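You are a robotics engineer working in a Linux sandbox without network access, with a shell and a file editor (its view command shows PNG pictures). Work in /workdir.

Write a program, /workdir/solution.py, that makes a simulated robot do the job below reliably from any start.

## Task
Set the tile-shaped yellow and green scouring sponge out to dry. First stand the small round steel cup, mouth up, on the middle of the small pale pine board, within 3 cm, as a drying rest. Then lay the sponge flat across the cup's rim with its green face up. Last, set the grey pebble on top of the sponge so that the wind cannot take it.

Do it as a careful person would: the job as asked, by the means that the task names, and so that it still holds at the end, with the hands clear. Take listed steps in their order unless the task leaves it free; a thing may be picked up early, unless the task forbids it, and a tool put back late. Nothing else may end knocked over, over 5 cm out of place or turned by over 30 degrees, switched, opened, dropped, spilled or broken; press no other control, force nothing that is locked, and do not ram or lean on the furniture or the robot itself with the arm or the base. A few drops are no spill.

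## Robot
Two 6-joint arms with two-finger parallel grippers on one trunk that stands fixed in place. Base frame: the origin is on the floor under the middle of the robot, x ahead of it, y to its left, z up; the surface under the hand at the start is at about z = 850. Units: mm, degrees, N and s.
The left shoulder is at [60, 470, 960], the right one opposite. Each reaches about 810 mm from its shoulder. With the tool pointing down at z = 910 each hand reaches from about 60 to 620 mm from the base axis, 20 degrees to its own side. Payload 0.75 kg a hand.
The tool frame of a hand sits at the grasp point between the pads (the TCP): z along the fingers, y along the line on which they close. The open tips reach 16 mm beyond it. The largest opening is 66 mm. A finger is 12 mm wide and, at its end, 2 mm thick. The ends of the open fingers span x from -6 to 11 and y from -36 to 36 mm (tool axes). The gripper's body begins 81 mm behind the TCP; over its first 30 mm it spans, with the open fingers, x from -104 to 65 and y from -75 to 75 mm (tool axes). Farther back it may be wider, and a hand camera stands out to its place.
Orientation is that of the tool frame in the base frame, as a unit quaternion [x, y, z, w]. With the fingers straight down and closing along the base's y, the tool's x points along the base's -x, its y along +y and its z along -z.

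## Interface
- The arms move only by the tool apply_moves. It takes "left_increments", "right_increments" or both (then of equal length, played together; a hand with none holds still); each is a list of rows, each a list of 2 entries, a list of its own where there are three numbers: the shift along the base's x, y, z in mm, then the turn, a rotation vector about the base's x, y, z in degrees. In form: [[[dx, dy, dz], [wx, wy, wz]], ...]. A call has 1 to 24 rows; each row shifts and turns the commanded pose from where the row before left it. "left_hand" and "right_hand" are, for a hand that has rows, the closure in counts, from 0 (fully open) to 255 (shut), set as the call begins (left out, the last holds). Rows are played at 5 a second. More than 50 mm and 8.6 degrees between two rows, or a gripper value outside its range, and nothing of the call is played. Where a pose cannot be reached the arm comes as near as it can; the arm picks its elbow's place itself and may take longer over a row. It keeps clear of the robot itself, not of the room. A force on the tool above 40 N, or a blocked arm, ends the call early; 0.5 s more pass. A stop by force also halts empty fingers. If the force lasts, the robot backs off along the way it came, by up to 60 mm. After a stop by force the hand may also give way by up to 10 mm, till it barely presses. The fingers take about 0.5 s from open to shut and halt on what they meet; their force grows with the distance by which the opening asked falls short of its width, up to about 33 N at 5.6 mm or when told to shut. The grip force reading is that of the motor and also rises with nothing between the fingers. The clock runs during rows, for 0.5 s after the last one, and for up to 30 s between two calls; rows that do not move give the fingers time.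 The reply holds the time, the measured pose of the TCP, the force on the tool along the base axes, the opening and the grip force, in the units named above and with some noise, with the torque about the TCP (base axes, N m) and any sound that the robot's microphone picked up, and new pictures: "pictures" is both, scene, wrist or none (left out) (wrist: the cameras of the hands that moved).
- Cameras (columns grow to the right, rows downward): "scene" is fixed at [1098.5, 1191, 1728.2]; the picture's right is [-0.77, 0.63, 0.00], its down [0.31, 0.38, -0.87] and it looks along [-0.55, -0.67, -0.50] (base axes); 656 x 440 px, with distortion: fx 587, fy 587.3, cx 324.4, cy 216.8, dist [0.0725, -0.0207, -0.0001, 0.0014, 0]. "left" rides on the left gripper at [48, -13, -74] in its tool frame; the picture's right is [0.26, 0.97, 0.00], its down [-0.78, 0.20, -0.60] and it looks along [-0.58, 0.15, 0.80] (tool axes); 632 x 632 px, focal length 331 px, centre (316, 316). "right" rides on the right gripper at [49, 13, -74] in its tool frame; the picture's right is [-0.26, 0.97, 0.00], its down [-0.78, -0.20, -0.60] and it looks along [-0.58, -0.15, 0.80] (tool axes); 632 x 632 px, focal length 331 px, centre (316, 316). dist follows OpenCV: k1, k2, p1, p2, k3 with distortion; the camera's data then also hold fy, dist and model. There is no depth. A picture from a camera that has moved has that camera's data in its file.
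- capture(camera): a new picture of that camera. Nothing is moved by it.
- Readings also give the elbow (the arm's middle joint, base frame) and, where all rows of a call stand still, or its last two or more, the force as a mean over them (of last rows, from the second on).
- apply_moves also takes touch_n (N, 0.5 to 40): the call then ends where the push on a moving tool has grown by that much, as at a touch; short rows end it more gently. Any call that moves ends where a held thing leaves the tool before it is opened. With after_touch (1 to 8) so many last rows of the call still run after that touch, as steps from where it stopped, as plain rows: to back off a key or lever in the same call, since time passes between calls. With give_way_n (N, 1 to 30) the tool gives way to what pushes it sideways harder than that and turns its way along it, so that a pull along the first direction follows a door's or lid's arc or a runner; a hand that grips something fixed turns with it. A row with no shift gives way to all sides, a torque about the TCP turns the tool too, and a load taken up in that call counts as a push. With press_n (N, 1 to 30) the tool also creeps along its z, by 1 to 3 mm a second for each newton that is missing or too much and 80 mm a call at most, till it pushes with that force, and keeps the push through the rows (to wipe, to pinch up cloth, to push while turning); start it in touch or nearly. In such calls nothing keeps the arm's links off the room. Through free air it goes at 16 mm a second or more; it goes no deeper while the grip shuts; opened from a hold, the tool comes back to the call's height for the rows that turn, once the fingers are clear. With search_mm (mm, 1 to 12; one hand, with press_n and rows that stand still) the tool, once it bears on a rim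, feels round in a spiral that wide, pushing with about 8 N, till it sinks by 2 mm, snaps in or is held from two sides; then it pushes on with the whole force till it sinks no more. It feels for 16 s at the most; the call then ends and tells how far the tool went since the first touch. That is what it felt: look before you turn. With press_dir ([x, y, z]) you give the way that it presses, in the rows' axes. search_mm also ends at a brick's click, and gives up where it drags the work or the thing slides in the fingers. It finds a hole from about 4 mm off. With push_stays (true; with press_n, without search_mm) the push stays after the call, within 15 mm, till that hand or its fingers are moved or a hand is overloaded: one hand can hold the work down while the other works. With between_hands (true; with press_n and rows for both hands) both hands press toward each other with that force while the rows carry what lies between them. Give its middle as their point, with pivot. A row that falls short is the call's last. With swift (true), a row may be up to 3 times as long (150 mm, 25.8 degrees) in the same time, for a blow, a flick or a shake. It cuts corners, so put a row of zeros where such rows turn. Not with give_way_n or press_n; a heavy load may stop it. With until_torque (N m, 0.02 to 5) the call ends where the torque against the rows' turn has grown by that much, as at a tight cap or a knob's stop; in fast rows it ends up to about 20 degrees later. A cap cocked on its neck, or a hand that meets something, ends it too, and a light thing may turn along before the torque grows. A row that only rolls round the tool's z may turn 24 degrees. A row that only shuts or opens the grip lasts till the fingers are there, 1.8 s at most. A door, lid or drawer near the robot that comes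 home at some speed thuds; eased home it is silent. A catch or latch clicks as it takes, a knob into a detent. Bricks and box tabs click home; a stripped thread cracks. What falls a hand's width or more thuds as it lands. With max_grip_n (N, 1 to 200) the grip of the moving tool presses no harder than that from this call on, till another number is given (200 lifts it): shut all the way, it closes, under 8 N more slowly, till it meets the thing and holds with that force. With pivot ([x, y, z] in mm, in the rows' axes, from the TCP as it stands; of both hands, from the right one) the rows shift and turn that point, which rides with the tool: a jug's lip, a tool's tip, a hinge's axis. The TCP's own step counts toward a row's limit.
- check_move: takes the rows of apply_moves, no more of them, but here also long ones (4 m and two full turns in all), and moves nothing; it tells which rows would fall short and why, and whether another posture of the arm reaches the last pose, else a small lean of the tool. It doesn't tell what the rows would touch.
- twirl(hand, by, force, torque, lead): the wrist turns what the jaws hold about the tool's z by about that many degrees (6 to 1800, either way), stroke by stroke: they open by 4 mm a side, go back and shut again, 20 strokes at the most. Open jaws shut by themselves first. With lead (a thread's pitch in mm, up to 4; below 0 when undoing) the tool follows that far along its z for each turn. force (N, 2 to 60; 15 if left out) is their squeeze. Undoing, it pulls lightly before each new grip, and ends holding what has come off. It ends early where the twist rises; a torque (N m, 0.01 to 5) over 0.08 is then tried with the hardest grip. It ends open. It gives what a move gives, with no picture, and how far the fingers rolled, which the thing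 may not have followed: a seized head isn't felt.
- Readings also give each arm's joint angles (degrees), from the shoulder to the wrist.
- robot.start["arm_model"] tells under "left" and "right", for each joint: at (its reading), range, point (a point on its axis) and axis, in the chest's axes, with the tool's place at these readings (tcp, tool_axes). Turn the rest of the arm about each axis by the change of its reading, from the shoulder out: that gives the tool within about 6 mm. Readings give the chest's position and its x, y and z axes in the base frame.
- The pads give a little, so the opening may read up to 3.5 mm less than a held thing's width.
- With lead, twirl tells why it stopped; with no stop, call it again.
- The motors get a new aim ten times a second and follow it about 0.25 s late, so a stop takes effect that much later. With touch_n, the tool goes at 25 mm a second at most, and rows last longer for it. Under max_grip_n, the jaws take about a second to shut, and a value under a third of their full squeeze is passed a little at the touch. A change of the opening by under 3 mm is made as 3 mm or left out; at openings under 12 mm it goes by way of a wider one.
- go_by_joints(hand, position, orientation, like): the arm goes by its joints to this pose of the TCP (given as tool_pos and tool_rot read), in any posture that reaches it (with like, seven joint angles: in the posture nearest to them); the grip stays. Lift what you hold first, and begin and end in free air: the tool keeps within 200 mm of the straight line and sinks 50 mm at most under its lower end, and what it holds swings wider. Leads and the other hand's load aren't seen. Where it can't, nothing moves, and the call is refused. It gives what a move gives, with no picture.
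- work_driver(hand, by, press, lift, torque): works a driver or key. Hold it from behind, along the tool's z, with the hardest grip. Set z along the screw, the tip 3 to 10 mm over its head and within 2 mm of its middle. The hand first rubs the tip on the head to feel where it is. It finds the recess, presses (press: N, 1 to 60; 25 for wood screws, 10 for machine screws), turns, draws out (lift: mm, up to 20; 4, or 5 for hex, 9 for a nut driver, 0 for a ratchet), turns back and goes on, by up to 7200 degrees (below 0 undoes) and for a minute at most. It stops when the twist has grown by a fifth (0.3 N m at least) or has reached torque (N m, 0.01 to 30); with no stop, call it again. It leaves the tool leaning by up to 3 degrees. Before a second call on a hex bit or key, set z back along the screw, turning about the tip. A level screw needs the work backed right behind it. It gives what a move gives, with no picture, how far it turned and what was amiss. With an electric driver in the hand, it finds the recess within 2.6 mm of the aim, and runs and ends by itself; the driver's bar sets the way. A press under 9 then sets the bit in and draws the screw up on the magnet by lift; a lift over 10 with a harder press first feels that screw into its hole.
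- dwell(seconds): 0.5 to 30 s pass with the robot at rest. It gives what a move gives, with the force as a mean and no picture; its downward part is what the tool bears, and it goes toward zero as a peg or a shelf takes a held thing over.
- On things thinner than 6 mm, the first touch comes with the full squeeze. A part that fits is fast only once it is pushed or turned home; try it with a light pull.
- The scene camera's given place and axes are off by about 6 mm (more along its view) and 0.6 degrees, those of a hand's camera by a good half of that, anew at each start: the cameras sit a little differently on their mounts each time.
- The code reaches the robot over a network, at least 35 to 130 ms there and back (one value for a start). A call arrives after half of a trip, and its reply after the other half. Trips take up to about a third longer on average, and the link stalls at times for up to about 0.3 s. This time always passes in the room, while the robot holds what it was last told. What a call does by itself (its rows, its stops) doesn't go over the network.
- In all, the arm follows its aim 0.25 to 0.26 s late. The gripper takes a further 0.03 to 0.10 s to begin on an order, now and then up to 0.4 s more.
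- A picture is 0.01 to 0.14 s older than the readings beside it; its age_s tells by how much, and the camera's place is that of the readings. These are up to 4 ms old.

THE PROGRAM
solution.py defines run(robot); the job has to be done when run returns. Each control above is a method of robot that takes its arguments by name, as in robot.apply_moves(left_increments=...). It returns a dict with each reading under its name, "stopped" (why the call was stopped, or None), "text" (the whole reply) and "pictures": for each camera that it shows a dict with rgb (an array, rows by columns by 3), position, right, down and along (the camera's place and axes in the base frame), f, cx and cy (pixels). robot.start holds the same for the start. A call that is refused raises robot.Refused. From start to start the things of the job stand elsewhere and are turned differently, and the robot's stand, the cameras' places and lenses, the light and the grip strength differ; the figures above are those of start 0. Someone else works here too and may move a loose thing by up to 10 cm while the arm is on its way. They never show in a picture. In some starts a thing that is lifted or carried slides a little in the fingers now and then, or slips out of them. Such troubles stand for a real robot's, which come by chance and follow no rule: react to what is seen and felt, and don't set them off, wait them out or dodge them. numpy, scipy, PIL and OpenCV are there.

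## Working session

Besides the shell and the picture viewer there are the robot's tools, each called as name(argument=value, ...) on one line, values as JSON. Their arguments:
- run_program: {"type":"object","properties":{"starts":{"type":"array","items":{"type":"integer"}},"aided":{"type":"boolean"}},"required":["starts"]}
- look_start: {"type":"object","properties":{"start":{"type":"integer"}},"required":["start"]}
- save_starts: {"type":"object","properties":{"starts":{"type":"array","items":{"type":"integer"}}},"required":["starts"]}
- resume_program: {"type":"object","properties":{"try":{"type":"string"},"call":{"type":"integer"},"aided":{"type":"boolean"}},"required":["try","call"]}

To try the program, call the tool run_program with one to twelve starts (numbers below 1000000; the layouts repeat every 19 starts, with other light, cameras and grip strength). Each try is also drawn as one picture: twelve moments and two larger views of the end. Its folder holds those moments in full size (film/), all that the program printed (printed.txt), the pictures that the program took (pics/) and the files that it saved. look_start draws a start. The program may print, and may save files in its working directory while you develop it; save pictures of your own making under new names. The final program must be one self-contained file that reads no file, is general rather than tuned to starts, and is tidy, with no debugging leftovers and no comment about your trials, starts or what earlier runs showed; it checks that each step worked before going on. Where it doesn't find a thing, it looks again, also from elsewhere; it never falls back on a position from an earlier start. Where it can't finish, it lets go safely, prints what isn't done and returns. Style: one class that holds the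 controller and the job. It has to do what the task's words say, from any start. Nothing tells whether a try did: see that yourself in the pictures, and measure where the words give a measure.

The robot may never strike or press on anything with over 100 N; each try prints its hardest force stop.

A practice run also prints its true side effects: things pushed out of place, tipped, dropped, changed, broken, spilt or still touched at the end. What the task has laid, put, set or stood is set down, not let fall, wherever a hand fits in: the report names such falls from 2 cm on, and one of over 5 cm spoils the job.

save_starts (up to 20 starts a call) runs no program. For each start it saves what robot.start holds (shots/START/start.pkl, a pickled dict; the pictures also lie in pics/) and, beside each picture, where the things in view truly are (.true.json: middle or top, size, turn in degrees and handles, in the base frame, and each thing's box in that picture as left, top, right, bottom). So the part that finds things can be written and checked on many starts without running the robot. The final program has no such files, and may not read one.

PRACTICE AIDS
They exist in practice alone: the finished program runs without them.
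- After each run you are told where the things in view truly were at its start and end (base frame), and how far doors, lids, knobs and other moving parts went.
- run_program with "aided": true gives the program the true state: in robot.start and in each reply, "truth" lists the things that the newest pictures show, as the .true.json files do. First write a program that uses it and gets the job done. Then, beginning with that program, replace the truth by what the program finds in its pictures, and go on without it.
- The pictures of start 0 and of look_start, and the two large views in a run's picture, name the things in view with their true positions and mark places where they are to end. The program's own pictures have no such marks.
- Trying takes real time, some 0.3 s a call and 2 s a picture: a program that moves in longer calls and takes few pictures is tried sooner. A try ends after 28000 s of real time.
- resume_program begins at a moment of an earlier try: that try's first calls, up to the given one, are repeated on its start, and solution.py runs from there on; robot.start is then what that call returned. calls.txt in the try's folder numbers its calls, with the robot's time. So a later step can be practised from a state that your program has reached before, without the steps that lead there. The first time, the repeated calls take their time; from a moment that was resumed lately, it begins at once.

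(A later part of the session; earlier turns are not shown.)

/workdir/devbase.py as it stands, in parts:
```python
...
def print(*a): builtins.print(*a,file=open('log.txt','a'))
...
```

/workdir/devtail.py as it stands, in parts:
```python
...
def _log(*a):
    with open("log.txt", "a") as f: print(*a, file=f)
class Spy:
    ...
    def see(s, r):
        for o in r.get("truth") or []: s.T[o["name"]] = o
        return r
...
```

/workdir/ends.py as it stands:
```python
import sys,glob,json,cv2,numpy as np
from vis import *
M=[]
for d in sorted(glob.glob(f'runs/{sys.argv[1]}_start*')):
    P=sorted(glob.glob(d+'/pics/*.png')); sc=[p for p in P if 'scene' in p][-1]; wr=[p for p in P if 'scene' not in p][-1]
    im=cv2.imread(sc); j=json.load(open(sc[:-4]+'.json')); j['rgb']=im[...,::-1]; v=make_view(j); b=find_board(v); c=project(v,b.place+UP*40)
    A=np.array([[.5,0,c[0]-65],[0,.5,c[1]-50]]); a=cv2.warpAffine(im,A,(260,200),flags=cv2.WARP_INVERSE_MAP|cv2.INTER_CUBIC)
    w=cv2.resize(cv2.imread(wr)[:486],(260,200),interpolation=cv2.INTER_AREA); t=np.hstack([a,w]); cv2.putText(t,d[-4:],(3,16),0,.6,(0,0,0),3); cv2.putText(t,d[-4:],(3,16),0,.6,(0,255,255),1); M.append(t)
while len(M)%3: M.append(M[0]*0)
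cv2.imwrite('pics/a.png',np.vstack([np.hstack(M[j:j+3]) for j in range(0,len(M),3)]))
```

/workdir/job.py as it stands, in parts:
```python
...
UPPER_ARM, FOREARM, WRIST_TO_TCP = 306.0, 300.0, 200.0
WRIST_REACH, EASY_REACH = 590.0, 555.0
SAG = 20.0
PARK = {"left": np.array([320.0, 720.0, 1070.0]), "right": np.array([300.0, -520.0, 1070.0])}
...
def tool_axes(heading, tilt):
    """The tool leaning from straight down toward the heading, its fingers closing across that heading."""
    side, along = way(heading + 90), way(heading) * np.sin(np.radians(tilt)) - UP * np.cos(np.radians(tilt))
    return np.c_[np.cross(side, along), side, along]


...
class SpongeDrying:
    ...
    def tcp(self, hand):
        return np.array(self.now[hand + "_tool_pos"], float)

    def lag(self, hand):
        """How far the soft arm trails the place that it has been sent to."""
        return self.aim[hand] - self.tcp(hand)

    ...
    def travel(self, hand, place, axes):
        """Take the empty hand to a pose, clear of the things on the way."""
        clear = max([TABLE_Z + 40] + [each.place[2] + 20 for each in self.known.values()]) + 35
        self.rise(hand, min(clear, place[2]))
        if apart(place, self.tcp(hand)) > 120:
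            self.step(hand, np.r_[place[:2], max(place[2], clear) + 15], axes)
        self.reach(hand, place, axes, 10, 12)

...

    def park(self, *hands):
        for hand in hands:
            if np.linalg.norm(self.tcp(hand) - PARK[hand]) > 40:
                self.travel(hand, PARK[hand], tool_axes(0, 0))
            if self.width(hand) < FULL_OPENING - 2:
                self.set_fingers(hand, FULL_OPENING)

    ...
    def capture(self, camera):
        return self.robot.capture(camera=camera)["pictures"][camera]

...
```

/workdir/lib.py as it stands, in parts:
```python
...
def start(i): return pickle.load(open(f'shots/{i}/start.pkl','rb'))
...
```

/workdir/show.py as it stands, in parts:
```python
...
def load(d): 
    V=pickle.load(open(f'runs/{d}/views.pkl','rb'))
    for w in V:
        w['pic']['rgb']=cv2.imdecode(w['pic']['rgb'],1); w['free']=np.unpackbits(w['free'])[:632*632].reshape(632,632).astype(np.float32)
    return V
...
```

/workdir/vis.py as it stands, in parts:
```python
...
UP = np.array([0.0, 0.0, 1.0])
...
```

```bash
cd /workdir && cat vis.py
```

```text
"""Stand the steel cup on the pine board, lay the sponge across it and weigh it down with the pebble.

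Lengths are in mm and angles in degrees, in the base frame unless a name says otherwise.
"""
import re
from itertools import product
from types import SimpleNamespace

import cv2
import numpy as np
from scipy.ndimage import gaussian_filter1d, maximum_filter, minimum_filter1d
from scipy.optimize import least_squares
from scipy.spatial.transform import Rotation

UP = np.array([0.0, 0.0, 1.0])
TABLE_Z = 850.0
WORK_AREA = ((240.0, 800.0), (-520.0, 460.0))

BOARD = np.array([260.0, 190.0, 15.0])
SPONGE = np.array([90.0, 60.0, 30.0])
GREEN_LAYER = 7.7
RIM_RADIUS, BASE_RADIUS = 35.0, 27.0
PEBBLE_AXES = np.array([29.5, 24.5, 17.8])

# The usual least and greatest redness and yellowness of the cloth's white stripes.
USUAL_WHITE = ((0.0, 0.04), (0.05, 0.14))

# A thing's place is the middle of the cup's rim, of the sponge's green face, or of the pebble.
PLACE_HEIGHT = {"cup": 31.0, "sponge": 30.0, "pebble": 17.5}

# A cup on its side: the height of its middle, and how far its axis leans from the vertical.
LYING_HEIGHT, LYING_TILT = 32.0, 80.0


# ---------------------------------------------------------------- geometry

def unit(vectors):
    return vectors / (np.linalg.norm(vectors, axis=-1, keepdims=True) + 1e-9)


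def turn(rotvec):
    return Rotation.from_rotvec(rotvec, degrees=True).as_matrix()


def rotvec_of(matrix):
    return Rotation.from_matrix(matrix).as_rotvec(degrees=True)


def way(heading):
    return np.array([np.cos(np.radians(heading)), np.sin(np.radians(heading)), 0.0])


def heading_of(vector):
    return np.degrees(np.arctan2(vector[1], vector[0]))


def apart(a, b):
    """Distance in plan."""
    return np.linalg.norm((a - b)[..., :2], axis=-1)


def grid(xs, ys, zs):
    return np.stack(np.meshgrid(xs, ys, zs, indexing="ij"), -1).astype(float)


def solve(misfit, start, doubts, tolerance):
    """Least squares that discounts misfits beyond the tolerance, and keeps each change near zero by its doubt."""
    def residuals(change):
        off = misfit(change)
        return np.r_[np.sign(off) * tolerance * np.sqrt(np.log1p((off / tolerance) ** 2)), change / doubts]
    return least_squares(residuals, start, max_nfev=25)


def thing(place, axes=np.eye(3), score=0.0):
    """A thing's pose: its place, and as columns its long, short and upward axes."""
    return SimpleNamespace(place=np.array(place, float), axes=axes, score=score)


def best_first(things):
    return sorted(things, key=lambda each: -each.score)


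# ---------------------------------------------------------------- pictures

def make_view(picture, place=None, axes=None):
    """A picture with its camera and its colours as brightness, redness and yellowness."""
    red, green, blue = np.log(cv2.GaussianBlur(picture["rgb"].astype(np.float32), (0, 0), 0.7) + 12).transpose(2, 0, 1)
    return SimpleNamespace(
        colour=np.dstack([(red + green + blue) / 3, red - green, green - blue]),
        free=np.ones(red.shape, np.float32),
        place=np.array(picture["position"], float) if place is None else place,
        axes=np.array([picture["right"], picture["down"], picture["along"]], float) if axes is None else axes,
        focal=np.array([picture["f"], picture.get("fy", picture["f"])], float),
        centre=np.array([picture["cx"], picture["cy"]], float),
        dist=np.array(picture.get("dist", np.zeros(5)), float))


def project(view, points):
    local = (points - view.place) @ view.axes.T
    x, y = np.moveaxis(local[..., :2] / np.maximum(local[..., 2:], 1.0), -1, 0)
    if np.any(view.dist):
        k1, k2, p1, p2, k3 = view.dist
        r2 = np.minimum(x * x + y * y, 1.5)
        radial = 1 + r2 * (k1 + r2 * (k2 + r2 * k3))
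        x, y = (x * radial + 2 * p1 * x * y + p2 * (r2 + 2 * x * x),
                y * radial + 2 * p2 * x * y + p1 * (r2 + 2 * y * y))
    return np.stack([x, y], -1) * view.focal + view.centre


def sample(image, pixels):
    """The image's values between its pixels; zero outside."""
    count, channels = pixels.size // 2, image.shape[2:]
    block = np.resize(np.clip(pixels, -9, 9999).astype(np.float32), (count // 1024 + 1, 1024, 2))
    values = cv2.remap(image, block, None, cv2.INTER_LINEAR)
    return values.reshape(-1, *channels)[:count].reshape(*pixels.shape[:-1], *channels)


def pixels_per_mm(view, place):
    return view.focal[0] / max((place - view.place) @ view.axes[2], 40.0)


def loop_normals(loop):
    """Unit normals of closed curves, pointing outward."""
    along = np.roll(loop, -1, -2) - np.roll(loop, 1, -2)
    normals = unit(np.stack([along[..., 1], -along[..., 0]], -1))
    outward = (normals * (loop - loop.mean(-2, keepdims=True))).sum((-1, -2), keepdims=True)
    return normals * np.sign(outward)


def table_white(view):
    """The hue of the cloth's white stripes, or None if too little of the table is in view."""
    pixels = project(view, grid(np.arange(*WORK_AREA[0], 3), np.arange(*WORK_AREA[1], 3), [TABLE_Z]).reshape(-1, 3))
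    colours = sample(view.colour, pixels)[sample(view.free, pixels) > 0.99]
    blue = colours @ [1, -1 / 3, -2 / 3]
    return np.median(colours[blue > np.percentile(blue, 93), 1:], 0) if len(blue) > 3000 else None


def balance(view, whites):
    """Add the view's white to those that its camera has shown, and take out what colour cast they reveal."""
    white = table_white(view)
    if white is not None and len(whites) < 5:
        whites.append(white)
    if whites:
        white = np.median(whites, 0)
        view.colour[..., 1:] -= white - np.clip(white, *USUAL_WHITE)


def edge_directions(colour, blur):
    """Cosine and sine of twice the gradient's angle, times a strength that levels off at one."""
    smooth = cv2.GaussianBlur(colour * np.float32([0.6, 1.5, 1.2]), (0, 0), blur)
    dy, dx = (g * blur for g in np.gradient(smooth, axis=(0, 1)))
    energy = (dx * dx + dy * dy).sum(2) + 0.035 ** 2
    return (dx * dx - dy * dy).sum(2) / energy, 2 * (dx * dy).sum(2) / energy


def hide(view, points, margin):
    """Mark the part of the picture that a convex body covers."""
    hull = cv2.convexHull(np.clip(project(view, points), -3000, 3000).astype(np.int32))
    cv2.fillConvexPoly(view.free, hull, 0.0)
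    cv2.polylines(view.free, [hull], True, 0.0, 2 * margin)


# ---------------------------------------------------------------- the board

def beyond_board(board, points):
    """How far points lie outside the board in plan; negative within it."""
    return (np.abs((points - board.place) @ board.axes) - BOARD / 2)[..., :2].max(-1)


def hue_odds(colour, own, other):
    """For each cell, how much more its hue belongs to the cells of one mask than to those of the other: 0 to 1."""
    bins = np.moveaxis(np.clip((colour[..., 1:] + 0.2) / [0.008, 0.016], 0, 79).astype(int), -1, 0)

    def frequency(mask):
        counts = np.histogram2d(*bins[:, mask], bins=np.arange(81))[0] / max(mask.sum(), 1)
        return cv2.GaussianBlur(counts, (0, 0), 1.2)[tuple(bins)]

    return frequency(own) / (frequency(own) + frequency(other) + 1e-4)


def find_board(view):
    """Match the board in a plan view of the work area: by its edges and plain wood, then closely by its own hues."""
    cell = 2.5
    (near, far), sides = WORK_AREA
    cells = grid(np.arange(near - 40, far, cell), np.arange(*sides, cell), [TABLE_Z + BOARD[2]])[:, :, 0]
    colour = sample(view.colour, project(view, cells))
    cos2, sin2 = edge_directions(colour, 1.0)
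    to_eye = view.place - cells.mean((0, 1))
    foot_shift = to_eye * BOARD[2] / to_eye[2]
    span = np.arange(-76, 77) * cell
    offsets = grid(span, span, [0])[:, :, 0]

    def match(image, kernel):
        kernel = kernel / np.abs(kernel).sum()
        return cv2.filter2D(image.astype(np.float32), -1, kernel.astype(np.float32), borderType=cv2.BORDER_CONSTANT)

    def border(points):
        """Distance outside the outline, and the outline itself: positive at the ends, negative along the sides."""
        beyond = (np.abs(points) - BOARD / 2)[..., :2]
        return beyond.max(-1), np.exp(-0.5 * (beyond.max(-1) / 3) ** 2) * np.sign(beyond[..., 0] - beyond[..., 1])

    def best_at(yaw, wood, band, weights):
        axes = turn(UP * yaw)
        (off_top, top), (off_foot, foot) = border(offsets @ axes), border((offsets - foot_shift) @ axes)
        within, around = np.abs(off_top + band / 2) < band / 2, np.abs(np.minimum(off_top, off_foot) - band / 2) < band / 2
        across_ends = sin2 * np.sin(np.radians(2 * yaw)) - cos2 * np.cos(np.radians(2 * yaw))
        scores = (match(across_ends, top + 0.6 * foot * (off_top > 2))
                  + weights[0] * match(wood, within) - weights[1] * match(wood, around))
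        return thing(cells[np.unravel_index(scores.argmax(), scores.shape)], axes, scores.max())

    def refined(rough):
        off = beyond_board(rough, cells)
        wood = hue_odds(colour, warm & (off < -12), (12 < off) & (off < 70))
        return [best_at(heading_of(rough.axes[:, 0]) + more, wood, 14, (1.5, 1.5)) for more in range(-14, 15)]

    bright, redness, yellowness = colour.transpose(2, 0, 1)
    warm = (yellowness > 0.12) & (bright > 4.2) & (redness > -0.08)
    plain = warm * (1 - np.maximum(cos2, 0))
    leads = best_first(best_at(yaw, plain, 40, (0.5, 0.25)) for yaw in range(0, 180, 2))
    rivals = [each for each in leads if apart(each.place, leads[0].place) > 60 and each.score > 0.7 * leads[0].score]
    board = best_first(each for rough in leads[:1] + rivals[:1] for each in refined(rough))[0]
    return board if board.score > 0.6 else None


# ---------------------------------------------------------------- the cup and the pebble

def outline(kind, places, axes, eye, count):
    """Points on the cup's rim, or on the pebble's outline as seen from the eye."""
    angles = np.linspace(0, 2 * np.pi, count, endpoint=False)[:, None]
    places = places[..., None, :]
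    if kind == "cup":
        return places + RIM_RADIUS * (np.cos(angles) * axes[:, 0] + np.sin(angles) * axes[:, 1])
    shape = axes * PEBBLE_AXES
    to_eye = (eye - places) @ np.linalg.inv(shape).T
    near = 1 / np.maximum((to_eye ** 2).sum(-1, keepdims=True), 1.5)
    across = unit(np.cross(to_eye, [0.01, 0.0, 1.0]))
    circle = np.cos(angles) * across + np.sin(angles) * np.cross(unit(to_eye), across)
    return places + (to_eye * near + circle * np.sqrt(1 - near)) @ shape.T


def edge_field(view, blur):
    """The edge directions where the picture is free, and the mask of that."""
    return np.dstack([*edge_directions(view.colour, blur), np.ones_like(view.free)]).astype(np.float32) * view.free[..., None]


def round_scores(view, field, kind, places, axes):
    """How much each place looks like the thing: an edge all round, bare steel or stone within, colour without."""
    loop = project(view, outline(kind, places, axes, view.place, 32))
    nx, ny = np.moveaxis(loop_normals(loop), -1, 0)
    cos2, sin2, free = np.moveaxis(sample(field, loop), -1, 0)
    edge = (cos2 * (nx * nx - ny * ny) + sin2 * 2 * nx * ny).sum(-1) / np.maximum(free.sum(-1), 22)

    def rings(*scales):
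        middle = loop.mean(-2, keepdims=True)
        pixels = np.concatenate([middle + scale * (loop[..., ::2, :] - middle) for scale in scales], -2)
        return sample(view.colour, pixels), sample(view.free, pixels) > 0.99

    def share(mask, seen):
        return (mask & seen).sum(-1) / np.maximum(seen.sum(-1), 0.5 * seen.shape[-1])

    (within, seen), (without, seen_without) = rings(0.4, 0.75), rings(1.3)
    bright, redness, yellowness = np.moveaxis(within, -1, 0)
    typical = np.median(within, -2, keepdims=True)
    coloured = share(np.abs(without - typical)[..., 1:].max(-1) > 0.12, seen_without)
    grey = (np.abs(redness - 0.02) < 0.16) & (yellowness < 0.2)
    if kind == "cup":
        shaded = bright < np.maximum(4.6, np.median(without[..., 0], -1, keepdims=True) - 0.25)
        bare = share(grey & (yellowness > -0.35), seen) * np.minimum(1, 0.3 + 2 * share(shaded, seen))
    else:
        even = (np.abs(within - typical) < [0.55, 0.07, 0.08]).all(-1)
        bare = share(grey & even & (yellowness > -0.08), seen) ** 2 * np.clip((typical[..., 0, 0] - 4.1) / 0.6, 0, 1)
    return edge * bare * np.minimum(1, 0.3 + 2 * coloured)


def round_candidates(view, kind, places):
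    """Separate matches for the cup or the pebble on a grid of places, the best first."""
    field = edge_field(view, max(0.6, 2.0 * pixels_per_mm(view, places.reshape(-1, 3).mean(0))))
    turns = [turn(UP * yaw) for yaw in (range(0, 180, 20) if kind == "pebble" else [0])]
    scores = np.array([round_scores(view, field, kind, row, turns[0]) for row in places])
    peaks = np.argwhere((scores == maximum_filter(scores, 11)) & (scores > 0.08))
    steps = np.arange(-6, 6.1, 1.5)
    found = []
    for peak in sorted(map(tuple, peaks), key=lambda peak: -scores[peak])[:12]:
        near = places[peak] + grid(steps, steps, [0]).reshape(-1, 3)
        close = np.array([round_scores(view, field, kind, near, axes) for axes in turns])
        which_turn, which_place = np.unravel_index(close.argmax(), close.shape)
        found.append(thing(near[which_place], turns[which_turn], close.max()))
    return best_first(found)


def edge_points(view, loop, reach, blur, weights, inner=None):
    """The clearest colour edge across each point of a closed curve, and whether there is one.

    With an inner colour, edges count less once the way from within has left that colour.
    """
    normals = loop_normals(loop)
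    step = max(0.25, blur / 3)
    offsets = np.arange(-reach - 3 * blur, reach + 3 * blur, step)
    pixels = loop[:, None] + normals[:, None] * offsets[:, None]
    colours = sample(view.colour, pixels) * weights
    change = gaussian_filter1d(colours, blur / step, axis=1, order=1, mode="nearest")
    strength = np.linalg.norm(change, axis=2) * blur / step
    clear = minimum_filter1d(sample(view.free, pixels), int(4 * blur / step) | 1, axis=1) > 0.99
    strength *= clear * np.exp(-0.5 * (offsets / reach) ** 2) * (np.abs(offsets) <= reach)
    if inner is not None:
        strayed = np.maximum.accumulate(np.linalg.norm(colours - inner * weights, axis=2), axis=1)
        strength /= 1 + (np.roll(strayed, int((2 * blur + 1) / step), axis=1) / 0.3) ** 4
    best, each = strength.argmax(1), np.arange(len(loop))
    return pixels[each, best], normals, (strength[each, best] > 0.012) & clear[:, len(offsets) // 2]


def fit_round(view, kind, guess, height_doubt, turn_doubt):
    """Fit the cup's rim or the pebble's outline from a near guess; the score is the share that fits."""
    scale = pixels_per_mm(view, guess.place)
    is_cup = kind == "cup"
    weights = np.float32([0.6 if is_cup else 0.3, 1.5, 1.5])
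    doubts = np.array([40, 40, height_doubt, *([turn_doubt, turn_doubt, 1] if is_cup else [2, 2, 6 * turn_doubt])])

    def loop_at(change):
        return project(view, outline(kind, guess.place + change[:3], turn(change[3:]) @ guess.axes, view.place, 72))

    def misfit(change):
        return ((loop_at(change) - points) * normals).sum(1)[good] / max(scale, 0.6)

    change = np.zeros(6)
    for reach in (6, 5, 4, 3, 2.5) if is_cup else (7, 6, 5, 5):
        loop = loop_at(change)
        inner = None if is_cup else np.median(sample(view.colour, (loop + loop.mean(0)) / 2), 0)
        points, normals, good = edge_points(view, loop, max(1.5, reach * scale), max(0.6, 0.6 * scale), weights, inner)
        change = solve(misfit, change, doubts / (2 if is_cup else 4), reach / 3).x
    score = (np.abs(misfit(change)) < (1.3 if is_cup else 2.5)).sum() / len(good)
    return thing(guess.place + change[:3], turn(change[3:]) @ guess.axes, score)


def cloth_within(view, kind, found):
    """The share of the outline's inside that has the colours of the cloth or of wood."""
    loop = outline(kind, found.place, found.axes, view.place, 32)
    pixels = project(view, loop.mean(0) + (loop - loop.mean(0)) * np.linspace(0.3, 0.9, 5)[:, None, None])
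    _, redness, yellowness = sample(view.colour, pixels)[sample(view.free, pixels) > 0.99].T
    return ((redness > 0.25) | (yellowness > 0.3) | (yellowness < -0.4)).sum() / max(len(redness), 1)


# ---------------------------------------------------------------- a cup on its side

def lying_scores(view, field, middles, axes):
    """How much each place looks like the lying cup: bare steel on top, and an outline that no stripes explain."""
    mouth, angles = axes[:, 2], np.linspace(0, 2 * np.pi, 28, endpoint=False)[:, None]
    spokes = np.cos(angles) * axes[:, 0] + np.sin(angles) * axes[:, 1]
    wall_normals = spokes - mouth * (RIM_RADIUS - BASE_RADIUS) / PLACE_HEIGHT["cup"]
    half = mouth * PLACE_HEIGHT["cup"] / 2
    rim, base = middles[:, None] + half + RIM_RADIUS * spokes, middles[:, None] - half + BASE_RADIUS * spokes
    facing = ((view.place - rim) * wall_normals).sum(-1) > 0
    flank = facing & ~(np.roll(facing, 1, 1) & np.roll(facing, -1, 1))
    shown = np.hstack([facing | ((view.place - rim) @ mouth > 0), facing | ((view.place - base) @ mouth < 0), flank, flank])

    rim, base = project(view, rim), project(view, base)
    pixels = np.hstack([rim, base, 0.7 * rim + 0.3 * base, 0.3 * rim + 0.7 * base])
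    strokes = np.hstack([np.roll(ring, 1, 1) - np.roll(ring, -1, 1) for ring in (rim, base)] + [rim - base] * 2)
    weights = (np.linalg.norm(strokes, axis=-1) * shown)[..., None]
    weights /= weights.sum(1, keepdims=True) + 1e-9
    x, y = np.moveaxis(unit(strokes), -1, 0)
    wanted = np.stack([y * y - x * x, -2 * x * y], -1)
    wanted -= (wanted * weights).sum(1, keepdims=True)
    edge = (sample(field, pixels)[..., :2] * wanted * weights).sum((1, 2)) / np.sqrt((wanted ** 2 * weights).sum((1, 2)) + 1e-9)

    top = np.hstack([(share * rim + (1 - share) * base)[:, wall_normals[:, 2] > 0.7] for share in (0.25, 0.5, 0.75)])
    _, redness, yellowness = np.moveaxis(sample(view.colour, top), -1, 0)
    steel = (np.abs(redness) < 0.2) & (np.abs(yellowness - 0.03) < 0.25) & (sample(view.free, top) > 0.99)
    return edge * (0.2 + 0.8 * steel.mean(-1))


def find_lying_cup(view, middles):
    """The best match for the lying cup around the given places; its upward axis points out of its mouth."""
    field = edge_field(view, 2.0 * pixels_per_mm(view, middles.mean(0)))
    near = grid(np.arange(-6, 7, 2), np.arange(-6, 7, 2), [-8, 0, 8]).reshape(-1, 3)

    def best_at(places, heading):
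        axes = turn(way(heading + 90) * LYING_TILT)
        scores = lying_scores(view, field, places, axes)
        return thing(places[scores.argmax()], axes, scores.max())

    rough = best_first(best_at(middles, heading) for heading in range(0, 360, 15))[:6]
    return best_first(best_at(each.place + near, heading_of(each.axes[:, 2]) + more)
                      for each in rough for more in range(-8, 9, 4))[0]


def beyond_table(view, place):
    """Whether a place shows the dull floor rather than cloth or wood."""
    pixels = project(view, place + grid(np.arange(-15, 16, 3), np.arange(-15, 16, 3), [0]).reshape(-1, 3))
    bright, redness, yellowness = sample(view.colour, pixels)[sample(view.free, pixels) > 0.99].T
    return ((bright < 5.0) & (redness < 0.25) & (np.abs(yellowness - 0.05) < 0.25)).sum() > 0.75 * len(bright) + 5


# ---------------------------------------------------------------- the sponge

def sponge_corners(sponge, depth):
    """The corners of the sponge's upper part, down to that depth."""
    corners = np.array(list(product([-0.5, 0.5], [-0.5, 0.5], [0, -1]))) * [*SPONGE[:2], depth]
    return sponge.place + corners @ sponge.axes.T


def hull_distance(corners, pixels):
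    """How far each pixel lies outside the hull of the corners."""
    hull = corners[cv2.convexHull(corners.astype(np.float32), returnPoints=False)[:, 0]]
    return ((pixels[:, None] - hull) * side_normals(hull)).sum(2).max(1)


def side_normals(hull):
    sides = np.roll(hull, -1, 0) - hull
    return unit(np.c_[sides[:, 1], -sides[:, 0]])


def on_plane(view, pixel, height):
    """The point at that height that a pixel shows, or None above the horizon."""
    ideal = cv2.undistortPoints(((pixel - view.centre) / view.focal).reshape(1, 1, 2), np.eye(3), view.dist)
    ray = np.r_[ideal.ravel(), 1] @ view.axes
    return view.place + ray * (height - view.place[2]) / ray[2] if ray[2] < -0.05 else None


def green_mask(view):
    _, redness, yellowness = view.colour.transpose(2, 0, 1)
    green = ((redness < -0.2) & (yellowness > 0.02) & (view.free > 0)).astype(np.uint8)
    return cv2.morphologyEx(green, cv2.MORPH_OPEN, np.ones((3, 3)))


def green_patches(view):
    patches = cv2.findContours(green_mask(view), cv2.RETR_EXTERNAL, cv2.CHAIN_APPROX_NONE)[0]
    return [patch[:, 0].astype(np.float32) for patch in patches if len(patch) > 30]


def sponge_candidates(view, height, height_doubt, turn_doubt):
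    """Poses of the sponge that explain the picture's green patches, the best first."""
    found = []
    for patch in green_patches(view):
        place = on_plane(view, patch.mean(0), height)
        if place is None or not in_work_area(place):
            continue
        corners = project(view, sponge_corners(thing(place), GREEN_LAYER)).astype(np.float32)
        if 0.25 < cv2.contourArea(patch) / cv2.contourArea(cv2.convexHull(corners)) < 3:
            guesses = [thing(place, turn(UP * yaw)) for yaw in range(0, 180, 30)]
            found.append(fit_sponge(view, [patch], guesses, height_doubt, turn_doubt))
    return best_first(found)


def follow_sponge(view, guess, height_doubt, turn_doubt):
    """Fit the sponge from a near guess."""
    corners = project(view, sponge_corners(guess, GREEN_LAYER))
    near = [patch for patch in green_patches(view) if hull_distance(corners, patch).min() < 0]
    return fit_sponge(view, near, [guess], height_doubt, turn_doubt)


def fit_sponge(view, patches, guesses, height_doubt, turn_doubt):
    """Fit the green layer's silhouette to the patches' borders; the score is the share that fits."""
    scale = pixels_per_mm(view, guesses[0].place)
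    points = np.zeros((0, 2))
    for patch in patches:
        loop = gaussian_filter1d(patch, min(2.0, scale), axis=0, mode="wrap")[::max(1, len(patch) // 120)]
        edge, _, good = edge_points(view, loop, 2.5, 0.7, np.float32([0.5, 1.5, 0.5]))
        points = np.vstack([points, edge[good]])
    if len(points) < 20:
        return thing(guesses[0].place)
    doubts = np.array([60, 60, height_doubt, turn_doubt, turn_doubt, 200])

    def changed(guess, change):
        return thing(guess.place + change[:3], turn(change[3:]) @ guess.axes)

    def misfit_for(guess):
        return lambda change: hull_distance(project(view, sponge_corners(changed(guess, change), GREEN_LAYER)), points) / scale

    rough, guess = min(((solve(misfit_for(guess), np.zeros(6), doubts / 3, 3), guess) for guess in guesses),
                       key=lambda each: each[0].cost)
    misfit = misfit_for(guess)
    change = solve(misfit, solve(misfit, rough.x, doubts, 1).x, doubts, 0.4).x
    found = changed(guess, change)
    inside = project(view, found.place + grid(np.linspace(-0.4, 0.4, 9), np.linspace(-0.4, 0.4, 7), [0]) * SPONGE @ found.axes.T)
    filled = sample(green_mask(view), inside).sum() / max(sample(view.free, inside).sum(), 10)
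    found.score = (np.abs(misfit(change)) < 0.8 + 1.5 / scale).mean() * min(1, filled)
    return found


def in_work_area(place):
    return all(low < value < high for value, (low, high) in zip(place, WORK_AREA))


# ---------------------------------------------------------------- the fingers in a hand's picture

def finger_points(opening, side):
    """Corners of a finger in the tool frame: three at the tip, then those farther back."""
    corners = np.array([[7.9, 0, 16], [-1.7, 0, 16], [7.9, 3, 16], [-25.5, 6.5, -50], [15.3, 17.8, -20],
                        [21, 28, -45], [-25, 50, -55], [22, 0, -58]])
    return (corners + [0, opening / 2 - 0.14, 0]) * [1, side, 1]


def mount_shift(view, opening):
    """How far a hand's camera truly sits from its given place, from the edges of the open fingers.

    The view is in the tool frame.
    """
    points, tangents = [], []
    for side, (first, last, count) in product((-1, 1), ((0, 1, 6), (1, 3, 16), (4, 2, 12))):
        a, b = finger_points(opening, side)[[first, last]]
        points += list(a + (b - a) * np.linspace(0.12, 0.9, count)[:, None])
        tangents += [unit(b - a) * side] * count
    points, bright = np.array(points), np.ascontiguousarray(view.colour[..., 0])
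    along = unit(project(view, points + tangents) - project(view, points))
    outward = np.c_[-along[:, 1], along[:, 0]]
    shift = np.zeros(3)
    for step, reach, limit in ((1.0, 3.0, 0.4), (0.2, 1.0, 0.8)):
        span = np.arange(-12, 13) * step
        shifts = shift + grid(span, span, span).reshape(-1, 3)
        pixels = project(view, points - shifts[:, None])
        linear = np.exp(bright - 4.5) if step < 1 else bright
        contrast = sample(linear, pixels + reach * outward) - sample(linear, pixels - reach * outward)
        scores = (np.clip(contrast, -0.3, limit) if step == 1 else np.sign(contrast) * np.abs(contrast) ** limit).mean(1)
        shift = shifts[scores.argmax()]
    return shift
```

```bash
cd /workdir && python ends.py 045 && diff job_v7.py job.py; diff vis_v7.py vis.py; cat fartail.py
```

```text
29a30
> MOST_TILT = {"cup": 55, "sponge": 45, "pebble": 45}
58a60,64
> def overtilt(tilt):
>     """How much flatter the tool lies than a full-depth grip allows; only a far cup calls for that."""
>     return max(0, tilt - 45)
> 
> 
62c68
<     up = TIP_HEIGHT[kind] - axes[2] @ [8, 0, 16] - PLACE_HEIGHT[kind]
---
>     up = TIP_HEIGHT[kind] + 0.8 * overtilt(tilt) - axes[2] @ [8, 0, 16] - PLACE_HEIGHT[kind]
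478c484
<         for hand, tilt, side in product(HANDS, range(0, 46, 5), (-1, 1) if kind == "cup" else (0,)):
---
>         for hand, tilt, side in product(HANDS, range(0, MOST_TILT[kind] + 1, 5), (-1, 1) if kind == "cup" else (0,)):
483c489
<                 cost += max(self.posture_cost(hand, place, axes) for place in (tcp, above))
---
>                 cost += overtilt(tilt) + max(self.posture_cost(hand, place, axes) for place in (tcp, above))
505,506c511,512
<             offsets = {"cup": [], "sponge": [0], "pebble": [0, -15, 15, -30, 30]}[kind]
<             return [(yaw + half + off, (off / 12) ** 2) for off in offsets for half in (0, 180)]
---
>             offsets = {"cup": [], "sponge": [0], "pebble": [0, -15, 15, -30, 30, -55, 55]}[kind]
>             return [(yaw + half + off, (off / 12) ** 2 + 100 * (abs(off) > 30)) for off in offsets for half in (0, 180)]
535c541,542
<         def pose():
---
>         def pose(back=3 * overtilt(plan.tilt)):
>             """The grip's pose; for a look with the tool lying flat, drawn back to keep the thing in view."""
538c545,546
<             return grip_pose(kind, seen, heading, plan.tilt, plan.side)
---
>             place, axes = grip_pose(kind, seen, heading, plan.tilt, plan.side)
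>             return place - way(heading) * back, axes
557a566
>         place, axes = pose(back=0)

# ---- practice scaffolding: set the cup down far away
def run(robot):
    d = Dev(robot); rng = np.random.default_rng(int(abs(robot.start["left_tool_pos"][0]) * 1000)); h = "left"
    try:
        for attempt in range(3):
            try:
                d.count_steps(); d.locate("cup", h); seen = d.known["cup"]; side = rng.choice([-1, 1])
                d.take(SimpleNamespace(hand=h, kind="cup", tilt=55, side=side, take=heading_of(seen.place - d.shoulder[h])))
                D = rng.uniform(748, 768)
                for b in range(-39, -10, 2):
                    spot = np.r_[(d.shoulder[h] + way(b) * D)[:2], TABLE_Z]
                    if beyond_board(d.board, spot) > 45: break
                d.put(spot, b - 10 * side); d.capture("scene")
                c = d.true("cup"); print("far", c, round(apart(c, d.shoulder[h])), d.robot.T[NAME["cup"]]["tilt"]); _log("FAR"); break
            except RuntimeError as e: print("harness:", e); d.recover()
        plain = d.count_steps
        d.count_steps = lambda: 3 if plain() else 0
        global ROUNDS; ROUNDS = 3
        d.run()
    except Exception: _log(traceback.format_exc()); print(traceback.format_exc()[-300:])
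    finally:
        for v in d.views: v["free"] = np.packbits(v["free"] > .5); v["pic"] = dict(v["pic"], rgb=cv2.imencode(".png", v["pic"]["rgb"])[1])
        pickle.dump(d.views, open("views.pkl", "wb"))
PEEK = True
```

View /workdir/pics/a.png

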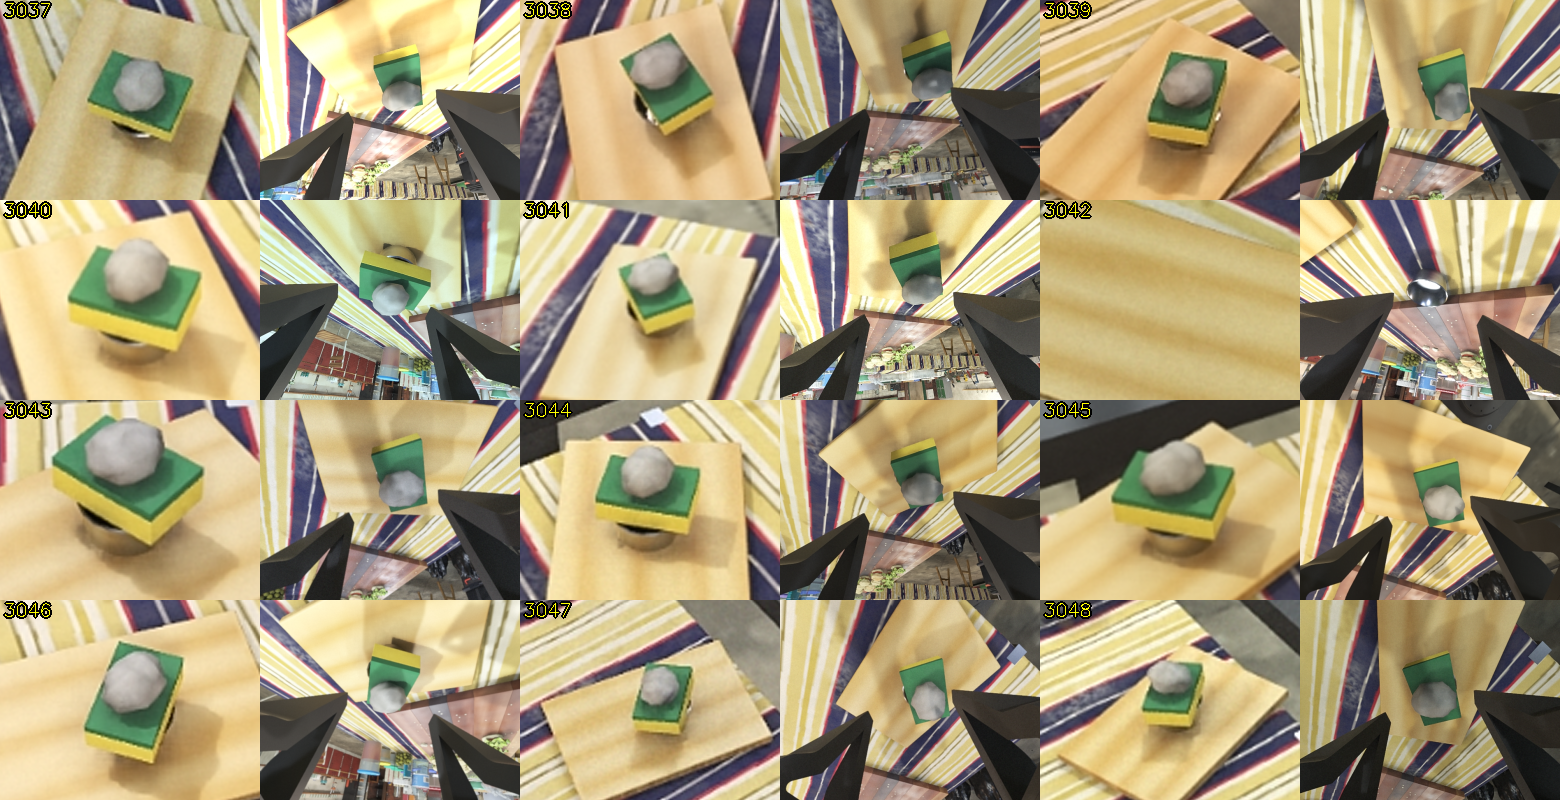

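```bash
cd /workdir && cat ends.py; cat summ.py | head -50; ls runs | tail -30
```

```text
import sys,glob,json,cv2,numpy as np
from vis import *
M=[]
for d in sorted(glob.glob(f'runs/{sys.argv[1]}_start*')):
    P=sorted(glob.glob(d+'/pics/*.png')); sc=[p for p in P if 'scene' in p][-1]; wr=[p for p in P if 'scene' not in p][-1]
    im=cv2.imread(sc); j=json.load(open(sc[:-4]+'.json')); j['rgb']=im[...,::-1]; v=make_view(j); b=find_board(v); c=project(v,b.place+UP*40)
    A=np.array([[.5,0,c[0]-65],[0,.5,c[1]-50]]); a=cv2.warpAffine(im,A,(260,200),flags=cv2.WARP_INVERSE_MAP|cv2.INTER_CUBIC)
    w=cv2.resize(cv2.imread(wr)[:486],(260,200),interpolation=cv2.INTER_AREA); t=np.hstack([a,w]); cv2.putText(t,d[-4:],(3,16),0,.6,(0,0,0),3); cv2.putText(t,d[-4:],(3,16),0,.6,(0,255,255),1); M.append(t)
while len(M)%3: M.append(M[0]*0)
cv2.imwrite('pics/a.png',np.vstack([np.hstack(M[j:j+3]) for j in range(0,len(M),3)]))
import pickle,json,numpy as np,cv2
for i in range(20):
    s=pickle.load(open(f'shots/{i}/start.pkl','rb'))
    t=json.load(open(f'shots/{i}/pics/000_scene.true.json'))['things']
    print(i,'L',s['left_tool_pos'],'R',s['right_tool_pos'],'chest',s['chest position'],'sh',s['arm_model']['left']['point'][1],'cam',s['pictures']['scene']['position'],s['pictures']['scene']['f'])
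    for o in t:
        if 'corners' in o:
            c=np.array(o['corners']); 
            print('    ',o['name'],o['centre'],[round(np.linalg.norm(c[k]-c[k-1])) for k in range(4)],round(np.degrees(np.arctan2(*(c[1]-c[0])[1::-1]))),o['top_z'],c[:,2],{k:v for k,v in o.items() if k not in('name','centre','corners','top_z')})
        else: print('    ',{k:v for k,v in o.items()})
ims=[cv2.imread(f'shots/{i}/pics/000_scene.png') for i in range(20)]
for j in range(0,20,4):
    g=ims[j:j+4]
    g=[cv2.resize(x,(656,440)) for x in g]
    cv2.imwrite(f'pics/m{j}.png',np.vstack([np.hstack(g[:2]),np.hstack(g[2:])]))
044_start3034
044_start3035
044_start3036
045_start3037
045_start3038
045_start3039
045_start3040
045_start3041
045_start3042
045_start3043
045_start3044
045_start3045
045_start3046
045_start3047
045_start3048
046_start400
046_start401
046_start405
046_start408
046_start415
046_start417
047_start420
047_start421
047_start423
047_start425
047_start426
047_start429
047_start433
047_start436
048_start426
```

```bash
cd /workdir && cp job.py job_v8.py && python - <<'E'
s=open('job.py').read()
old='''    def park(self, *hands):
        for hand in hands:
            if np.linalg.norm(self.tcp(hand) - PARK[hand]) > 40:
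                self.travel(hand, PARK[hand], tool_axes(0, 0))
'''
new='''    def unwind(self, hand):
        """Bring a parked arm whose forearm has rolled over back into its first posture."""
        place, upright = PARK[hand] + UP * 30, Rotation.from_matrix(tool_axes(0, 0)).as_quat()
        self.now.update(self.robot.go_by_joints(hand=hand, position=place.tolist(), orientation=upright.tolist(),
                                                like=list(self.robot.start[hand + "_joint angles"])))
        self.aim[hand] = place

    def park(self, *hands):
        """Take hands out of the way, open and in an easy posture, where they trail their aim by little."""
        for hand in hands:
            if np.linalg.norm(self.tcp(hand) - PARK[hand]) > 40:
                self.travel(hand, PARK[hand], tool_axes(0, 0))
            if abs(self.now[hand + "_joint angles"][FOREARM_ROLL]) > 90:
                self.unwind(hand)
            self.aim[hand] = self.tcp(hand) + np.clip(self.lag(hand), -15, 15)
'''
assert old in s
s=s.replace(old,new)
old='''WRIST_REACH, EASY_REACH = 590.0, 555.0
'''
s=s.replace(old,old+"FOREARM_ROLL = 4\n")
open('job.py','w').write(s)
E
cat devtail.py; cat vis.py job.py devtail.py fartail.py > solution.py; python -c "import solution; import pickle; s=pickle.load(open('shots/0/start.pkl','rb')); print(type(s['left_joint angles']), s['left_joint angles']); from solution import *; print(Rotation.from_matrix(tool_axes(0,0)).as_quat())"; cat brief.sh; head -c 1500 runs/047_start425/printed.txt; head -c 1500 runs/047_start426/printed.txt
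```

```text
# ================================================================ development logging
import pickle, traceback
np.set_printoptions(suppress=True, linewidth=200, precision=1)
NAME = {"cup": "pastry ring", "pebble": "cloth weight", "sponge": "scouring sponge", "board": "pine board"}
def _log(*a):
    with open("log.txt", "a") as f: print(*a, file=f)
class Spy:
    def __init__(s, r): s.r = r; s.start = r.start; s.Refused = r.Refused; s.T = {}; s.n = 0; s.see(r.start)
    def see(s, r):
        for o in r.get("truth") or []: s.T[o["name"]] = o
        return r
    def apply_moves(s, **k):
        s.n += 1; r = s.r.apply_moves(**k)
        if r["stopped"] or "short" in r["text"] or "reach" in r["text"]: _log("   TEXT", r["text"].split("chest axes")[-1][50:400].replace("\n", " | "))
        return s.see(r)
    def capture(s, **k): s.n += 1; return s.see(s.r.capture(**k))
class Dev(SpongeDrying):
    def __init__(s, r):
        s.views = []; s.fits = []; super().__init__(Spy(r))
    def true(s, kind):
        o = s.robot.T.get(NAME[kind])
        if not o: return None
        if "corners" in o: return np.mean(o["corners"], 0) + UP
        return np.array(o["centre"]) + UP * {"cup": 15.5, "pebble": 0.5, "board": 8}[kind]
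    def capture(s, c):
        p = super().capture(c); s.rgb = p["rgb"]; s.pic = p; return p
    def hand_view(s, h, **k):
        v = super().hand_view(h, **k); v.n = s.robot.n; s.view = v
        s.views.append(dict(n=v.n, hand=h, pic=s.pic, place=v.place, axes=v.axes, free=v.free.copy(), tcp=s.tcp(h), tool=s.axes(h), width=s.width(h), held=s.held and (s.held.kind, s.held_pose().__dict__), truth=dict(s.robot.T), fits=[]))
        return v
    def rec(s, how, kind, f, guess):
        if s.views: s.views[-1]["fits"].append((how, kind, f and f.__dict__, guess))
        t = s.true(kind)
        _log(f"#{s.robot.n} {how} {kind}", "NONE" if f is None else f"{f.place} sc {f.score:.2f} slant {slant(f.axes[:, 2]):.1f} yaw {heading_of(f.axes[:, 0]) % 180:.0f}" + ("" if t is None else f" -true {f.place - t}"))
        return f
    def search(s, v, kind, around, *a): return s.rec("search", kind, super().search(v, kind, around, *a), dict(place=around))
    def follow(s, v, kind, g): return s.rec("follow", kind, super().follow(v, kind, g), dict(g.__dict__))
    def shift(s, h, d, *a):
        super().shift(h, d, *a); _log(f"      #{s.robot.n} {h[0]} by {d} at {s.tcp(h)} lag {s.lag(h)} w {s.width(h)} reach {np.linalg.norm(s.to_wrist(h, s.tcp(h), s.read_axes(h))):.0f} F {np.linalg.norm(s.now[h + '_wrist_force']):.0f}")
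    def set_fingers(s, h, *a, **k):
        super().set_fingers(h, *a, **k); _log(f"#{s.robot.n} fingers {h} {s.width(h)} F {s.now[h + '_grasp_force']}")
        if s.width(h) < 62 or s.tcp(h)[2] < 975: s.peek(h)
    def peek(s, h):
        if PEEK:
            c = s.camera[h]; n = c.pictures; c.pictures = 99; s.hand_view(h); c.pictures = n
            _log("   true", {k: s.true(k) for k in STACK}, [s.robot.T.get(NAME[k], {}).get("tilt") for k in STACK], "tcp", s.tcp(h))
    def lower(s, h, *a, **k):
        r = super().lower(h, *a, **k); _log(f"#{s.robot.n} lowered, over goal {s.tcp(h) - a[0]}")
        if s.held: s.peek(h)
        return r
    def plan(s, *a):
        p = super().plan(*a); _log(f"#{s.robot.n} t={s.now['time']} PLAN", p and {k: (round(float(v), 1) if isinstance(v, float) else v) for k, v in p.__dict__.items()}); return p
    def count_steps(s):
        n = super().count_steps()
        _log(f"#{s.robot.n} STEPS {n} board", s.board.place, {k: x.place.round() for k, x in s.known.items()}, "shift", s.scene_shift, "cup-board", s.rest and (s.rest.place - s.board.place))
        T = {k: s.true(k) for k in ["board"] + STACK}
        if all(v is not None for v in T.values()): _log("   TRUE cup-board", T["cup"] - T["board"], "sponge-cup", T["sponge"] - T["cup"], "pebble-sponge", T["pebble"] - T["sponge"])
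        return n
    def tie_scene(s, *a):
        r = super().tie_scene(*a); _log(f"#{s.robot.n} tie", r, s.scene_shift); return r
    def look_for_lying_cup(s, *a):
        global find_lying_cup
        orig = find_lying_cup
        def spy(v, P):
            f = orig(v, P); t = s.robot.T.get(NAME["cup"])
            _log(f"#{s.robot.n} lying {f.place} sc {f.score:.2f} mouth {heading_of(f.axes[:, 2]):.0f}", t and (f.place - t["centre"], t["tilt"])); return f
        find_lying_cup = spy
        try: r = super().look_for_lying_cup(*a)
        finally: find_lying_cup = orig
        _log("   lying ->", bool(r)); return r
    def tip_cup_upright(s, c):
        super().tip_cup_upright(c); s.capture("scene"); _log(f"#{s.robot.n} TIPPED", s.robot.T.get(NAME["cup"]))
    def recover(s):
        _log(f"#{s.robot.n} TROUBLE", traceback.format_exc().splitlines()[-1]); super().recover()
def run(robot):
    d = Dev(robot)
    try: d.run()
    except Exception: _log(traceback.format_exc()); print(traceback.format_exc()[-600:])
    finally:
        for v in d.views: v["free"] = np.packbits(v["free"] > .5); v["pic"] = dict(v["pic"], rgb=cv2.imencode(".png", v["pic"]["rgb"])[1])
        pickle.dump(d.views, open("views.pkl", "wb")); _log("END t", d.now["time"], "calls", d.robot.n)
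PEEK = False
ROUNDS = 12
<class 'list'> [-49.7, 2.9, 0.0, 80.5, 0.0, 98.7, -49.8]
[0. 1. 0. 0.]
#!/bin/bash
# brief.sh RUN [from to]
awk -F'#' -v a=${2:-0} -v b=${3:-99999} '/^#/{split($2,x," "); n=x[1]} !/^      #/{if (n>=a && n<=b) print}' runs/$1/log.txt | grep -v "tie True\|fingers [lr].* F 0" | sed -e "s/array//g; s/'//g; s/ yaw [0-9]*//" | cut -c1-${W:-170}
harness: the left hand was stopped in row 3 (left hand): the force on the tool passed its limit at 40 N (the readings are from after the stop); the commanded pose is now the measured one
While clearing up: the left hand was stopped in row 4 (left hand): the force on the tool passed its limit at 40 N (the readings are from after the stop); the commanded pose is now the measured one
While clearing up: the left hand was stopped in row 4 (left hand): the force on the tool passed its limit at 40 N (the readings are from after the stop); the commanded pose is now the measured one
harness: the left hand does not get where it is sent
harness: the left hand does not get where it is sent
Mishap: the left hand does not get where it is sent
Mishap: the left hand does not get where it is sent
Mishap: the left hand does not get where it is sent
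Not done: the cup does not stand on the board's middle; the sponge does not lie across the cup; the pebble does not lie on the sponge
harness: the cup is no longer where it was
harness: the left hand does not get where it is sent
far [609.   -4.  880.5] 725 0
Mishap: the left hand does not get where it is sent
Mishap: the left hand does not get where it is sent
Mishap: the left hand does not get where it is sent
Not done: the cup does not stand on the board's middle; the sponge does not lie across the cup; the pebble does not lie on the sponge
```

```bash
cd /workdir && python - <<'E'
s=open('devtail.py').read()
s=s.replace("    def capture(s, **k): s.n += 1;","    def go_by_joints(s, **k): s.n += 1; r = s.r.go_by_joints(**k); _log(f'#{s.n} UNWIND', r[k['hand'] + '_joint angles'], r[k['hand'] + '_tool_pos'], r['stopped']); return s.see(r)\n    def capture(s, **k): s.n += 1;",1)
open('devtail.py','w').write(s)
E
cat vis.py job.py devtail.py fartail.py > solution.py; python -c "import solution"
```

```text
(no output)
```

run_program(starts=[425,426,423], aided=true)

```text
start 425: the program ran to its end; ended at 357 s after 287 calls; force stops 3, the hardest at 40 N; side effects: none; picture: runs/049_start425/film.png
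truly, at the start (base frame, mm): pastry ring middle [541.0, 185.0, 865.0], turned -172.0 degrees; pine board middle [447.0, -107.0, 857.0], turned 79.0 degrees; scouring sponge middle [375.0, -289.0, 865.0]; cloth weight middle [351.0, 132.0, 867.0], turned 75.0 degrees
truly, at the end (base frame, mm): pastry ring middle [445.0, -113.0, 880.0], turned -17.0 degrees; pine board middle [444.0, -110.0, 857.0], turned 77.0 degrees; scouring sponge middle [375.0, -289.0, 865.0]; cloth weight middle [351.0, 132.0, 867.0], turned 75.0 degrees
harness: the left hand was stopped in row 3 (left hand): the force on the tool passed its limit at 40 N (the readings are from after the stop); the commanded pose is now the measured one
While clearing up: the left hand was stopped in row 4 (left hand): the force on the tool passed its limit at 40 N (the readings are from after the stop); the commanded pose is now the measured one
While clearing up: the left hand was stopped in row 3 (left hand): the force on the tool passed its limit at 40 N (the readings are from after the stop); the commanded pose is now the measured one
far [621.  -12.  880.5] 740 0
Mishap: the cup slipped out of the fingers
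Done: the cup stands on the board, the sponge lies across it and the pebble on top.

start 426: the program ran to its end; ended at 198 s after 158 calls; force stops 0; side effects: none; picture: runs/049_start426/film.png
truly, at the start (base frame, mm): pastry ring middle [495.0, 188.0, 865.0], turned -17.0 degrees; pine board middle [438.0, -95.0, 857.0], turned 110.0 degrees; scouring sponge middle [341.0, -327.0, 865.0]; cloth weight middle [340.0, 181.0, 867.0], turned -111.0 degrees
truly, at the end (base frame, mm): pastry ring middle [435.0, -90.0, 880.0], turned 47.0 degrees; pine board middle [438.0, -95.0, 857.0], turned 110.0 degrees; scouring sponge middle [341.0, -327.0, 865.0]; cloth weight middle [340.0, 181.0, 867.0], turned -111.0 degrees
far [624.  -17.  880.5] 745 0
Done: the cup stands on the board, the sponge lies across it and the pebble on top.

start 423: the program ran to its end; ended at 185 s after 134 calls; force stops 0; side effects: none; picture: runs/049_start423/film.png
truly, at the start (base frame, mm): pastry ring middle [580.0, 144.0, 865.0], turned -35.0 degrees; pine board middle [396.0, -77.0, 857.0], turned -161.0 degrees; scouring sponge middle [377.0, -293.0, 865.0]; cloth weight middle [481.0, 155.0, 867.0], turned 143.0 degrees
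truly, at the end (base frame, mm): pastry ring middle [388.0, -72.0, 880.0], turned -2.0 degrees; pine board middle [396.0, -77.0, 857.0], turned -161.0 degrees; scouring sponge middle [377.0, -293.0, 865.0]; cloth weight middle [399.0, 131.0, 867.0], turned 147.0 degrees
far [643.    6.  880.5] 745 0
Done: the cup stands on the board, the sponge lies across it and the pebble on top.
```

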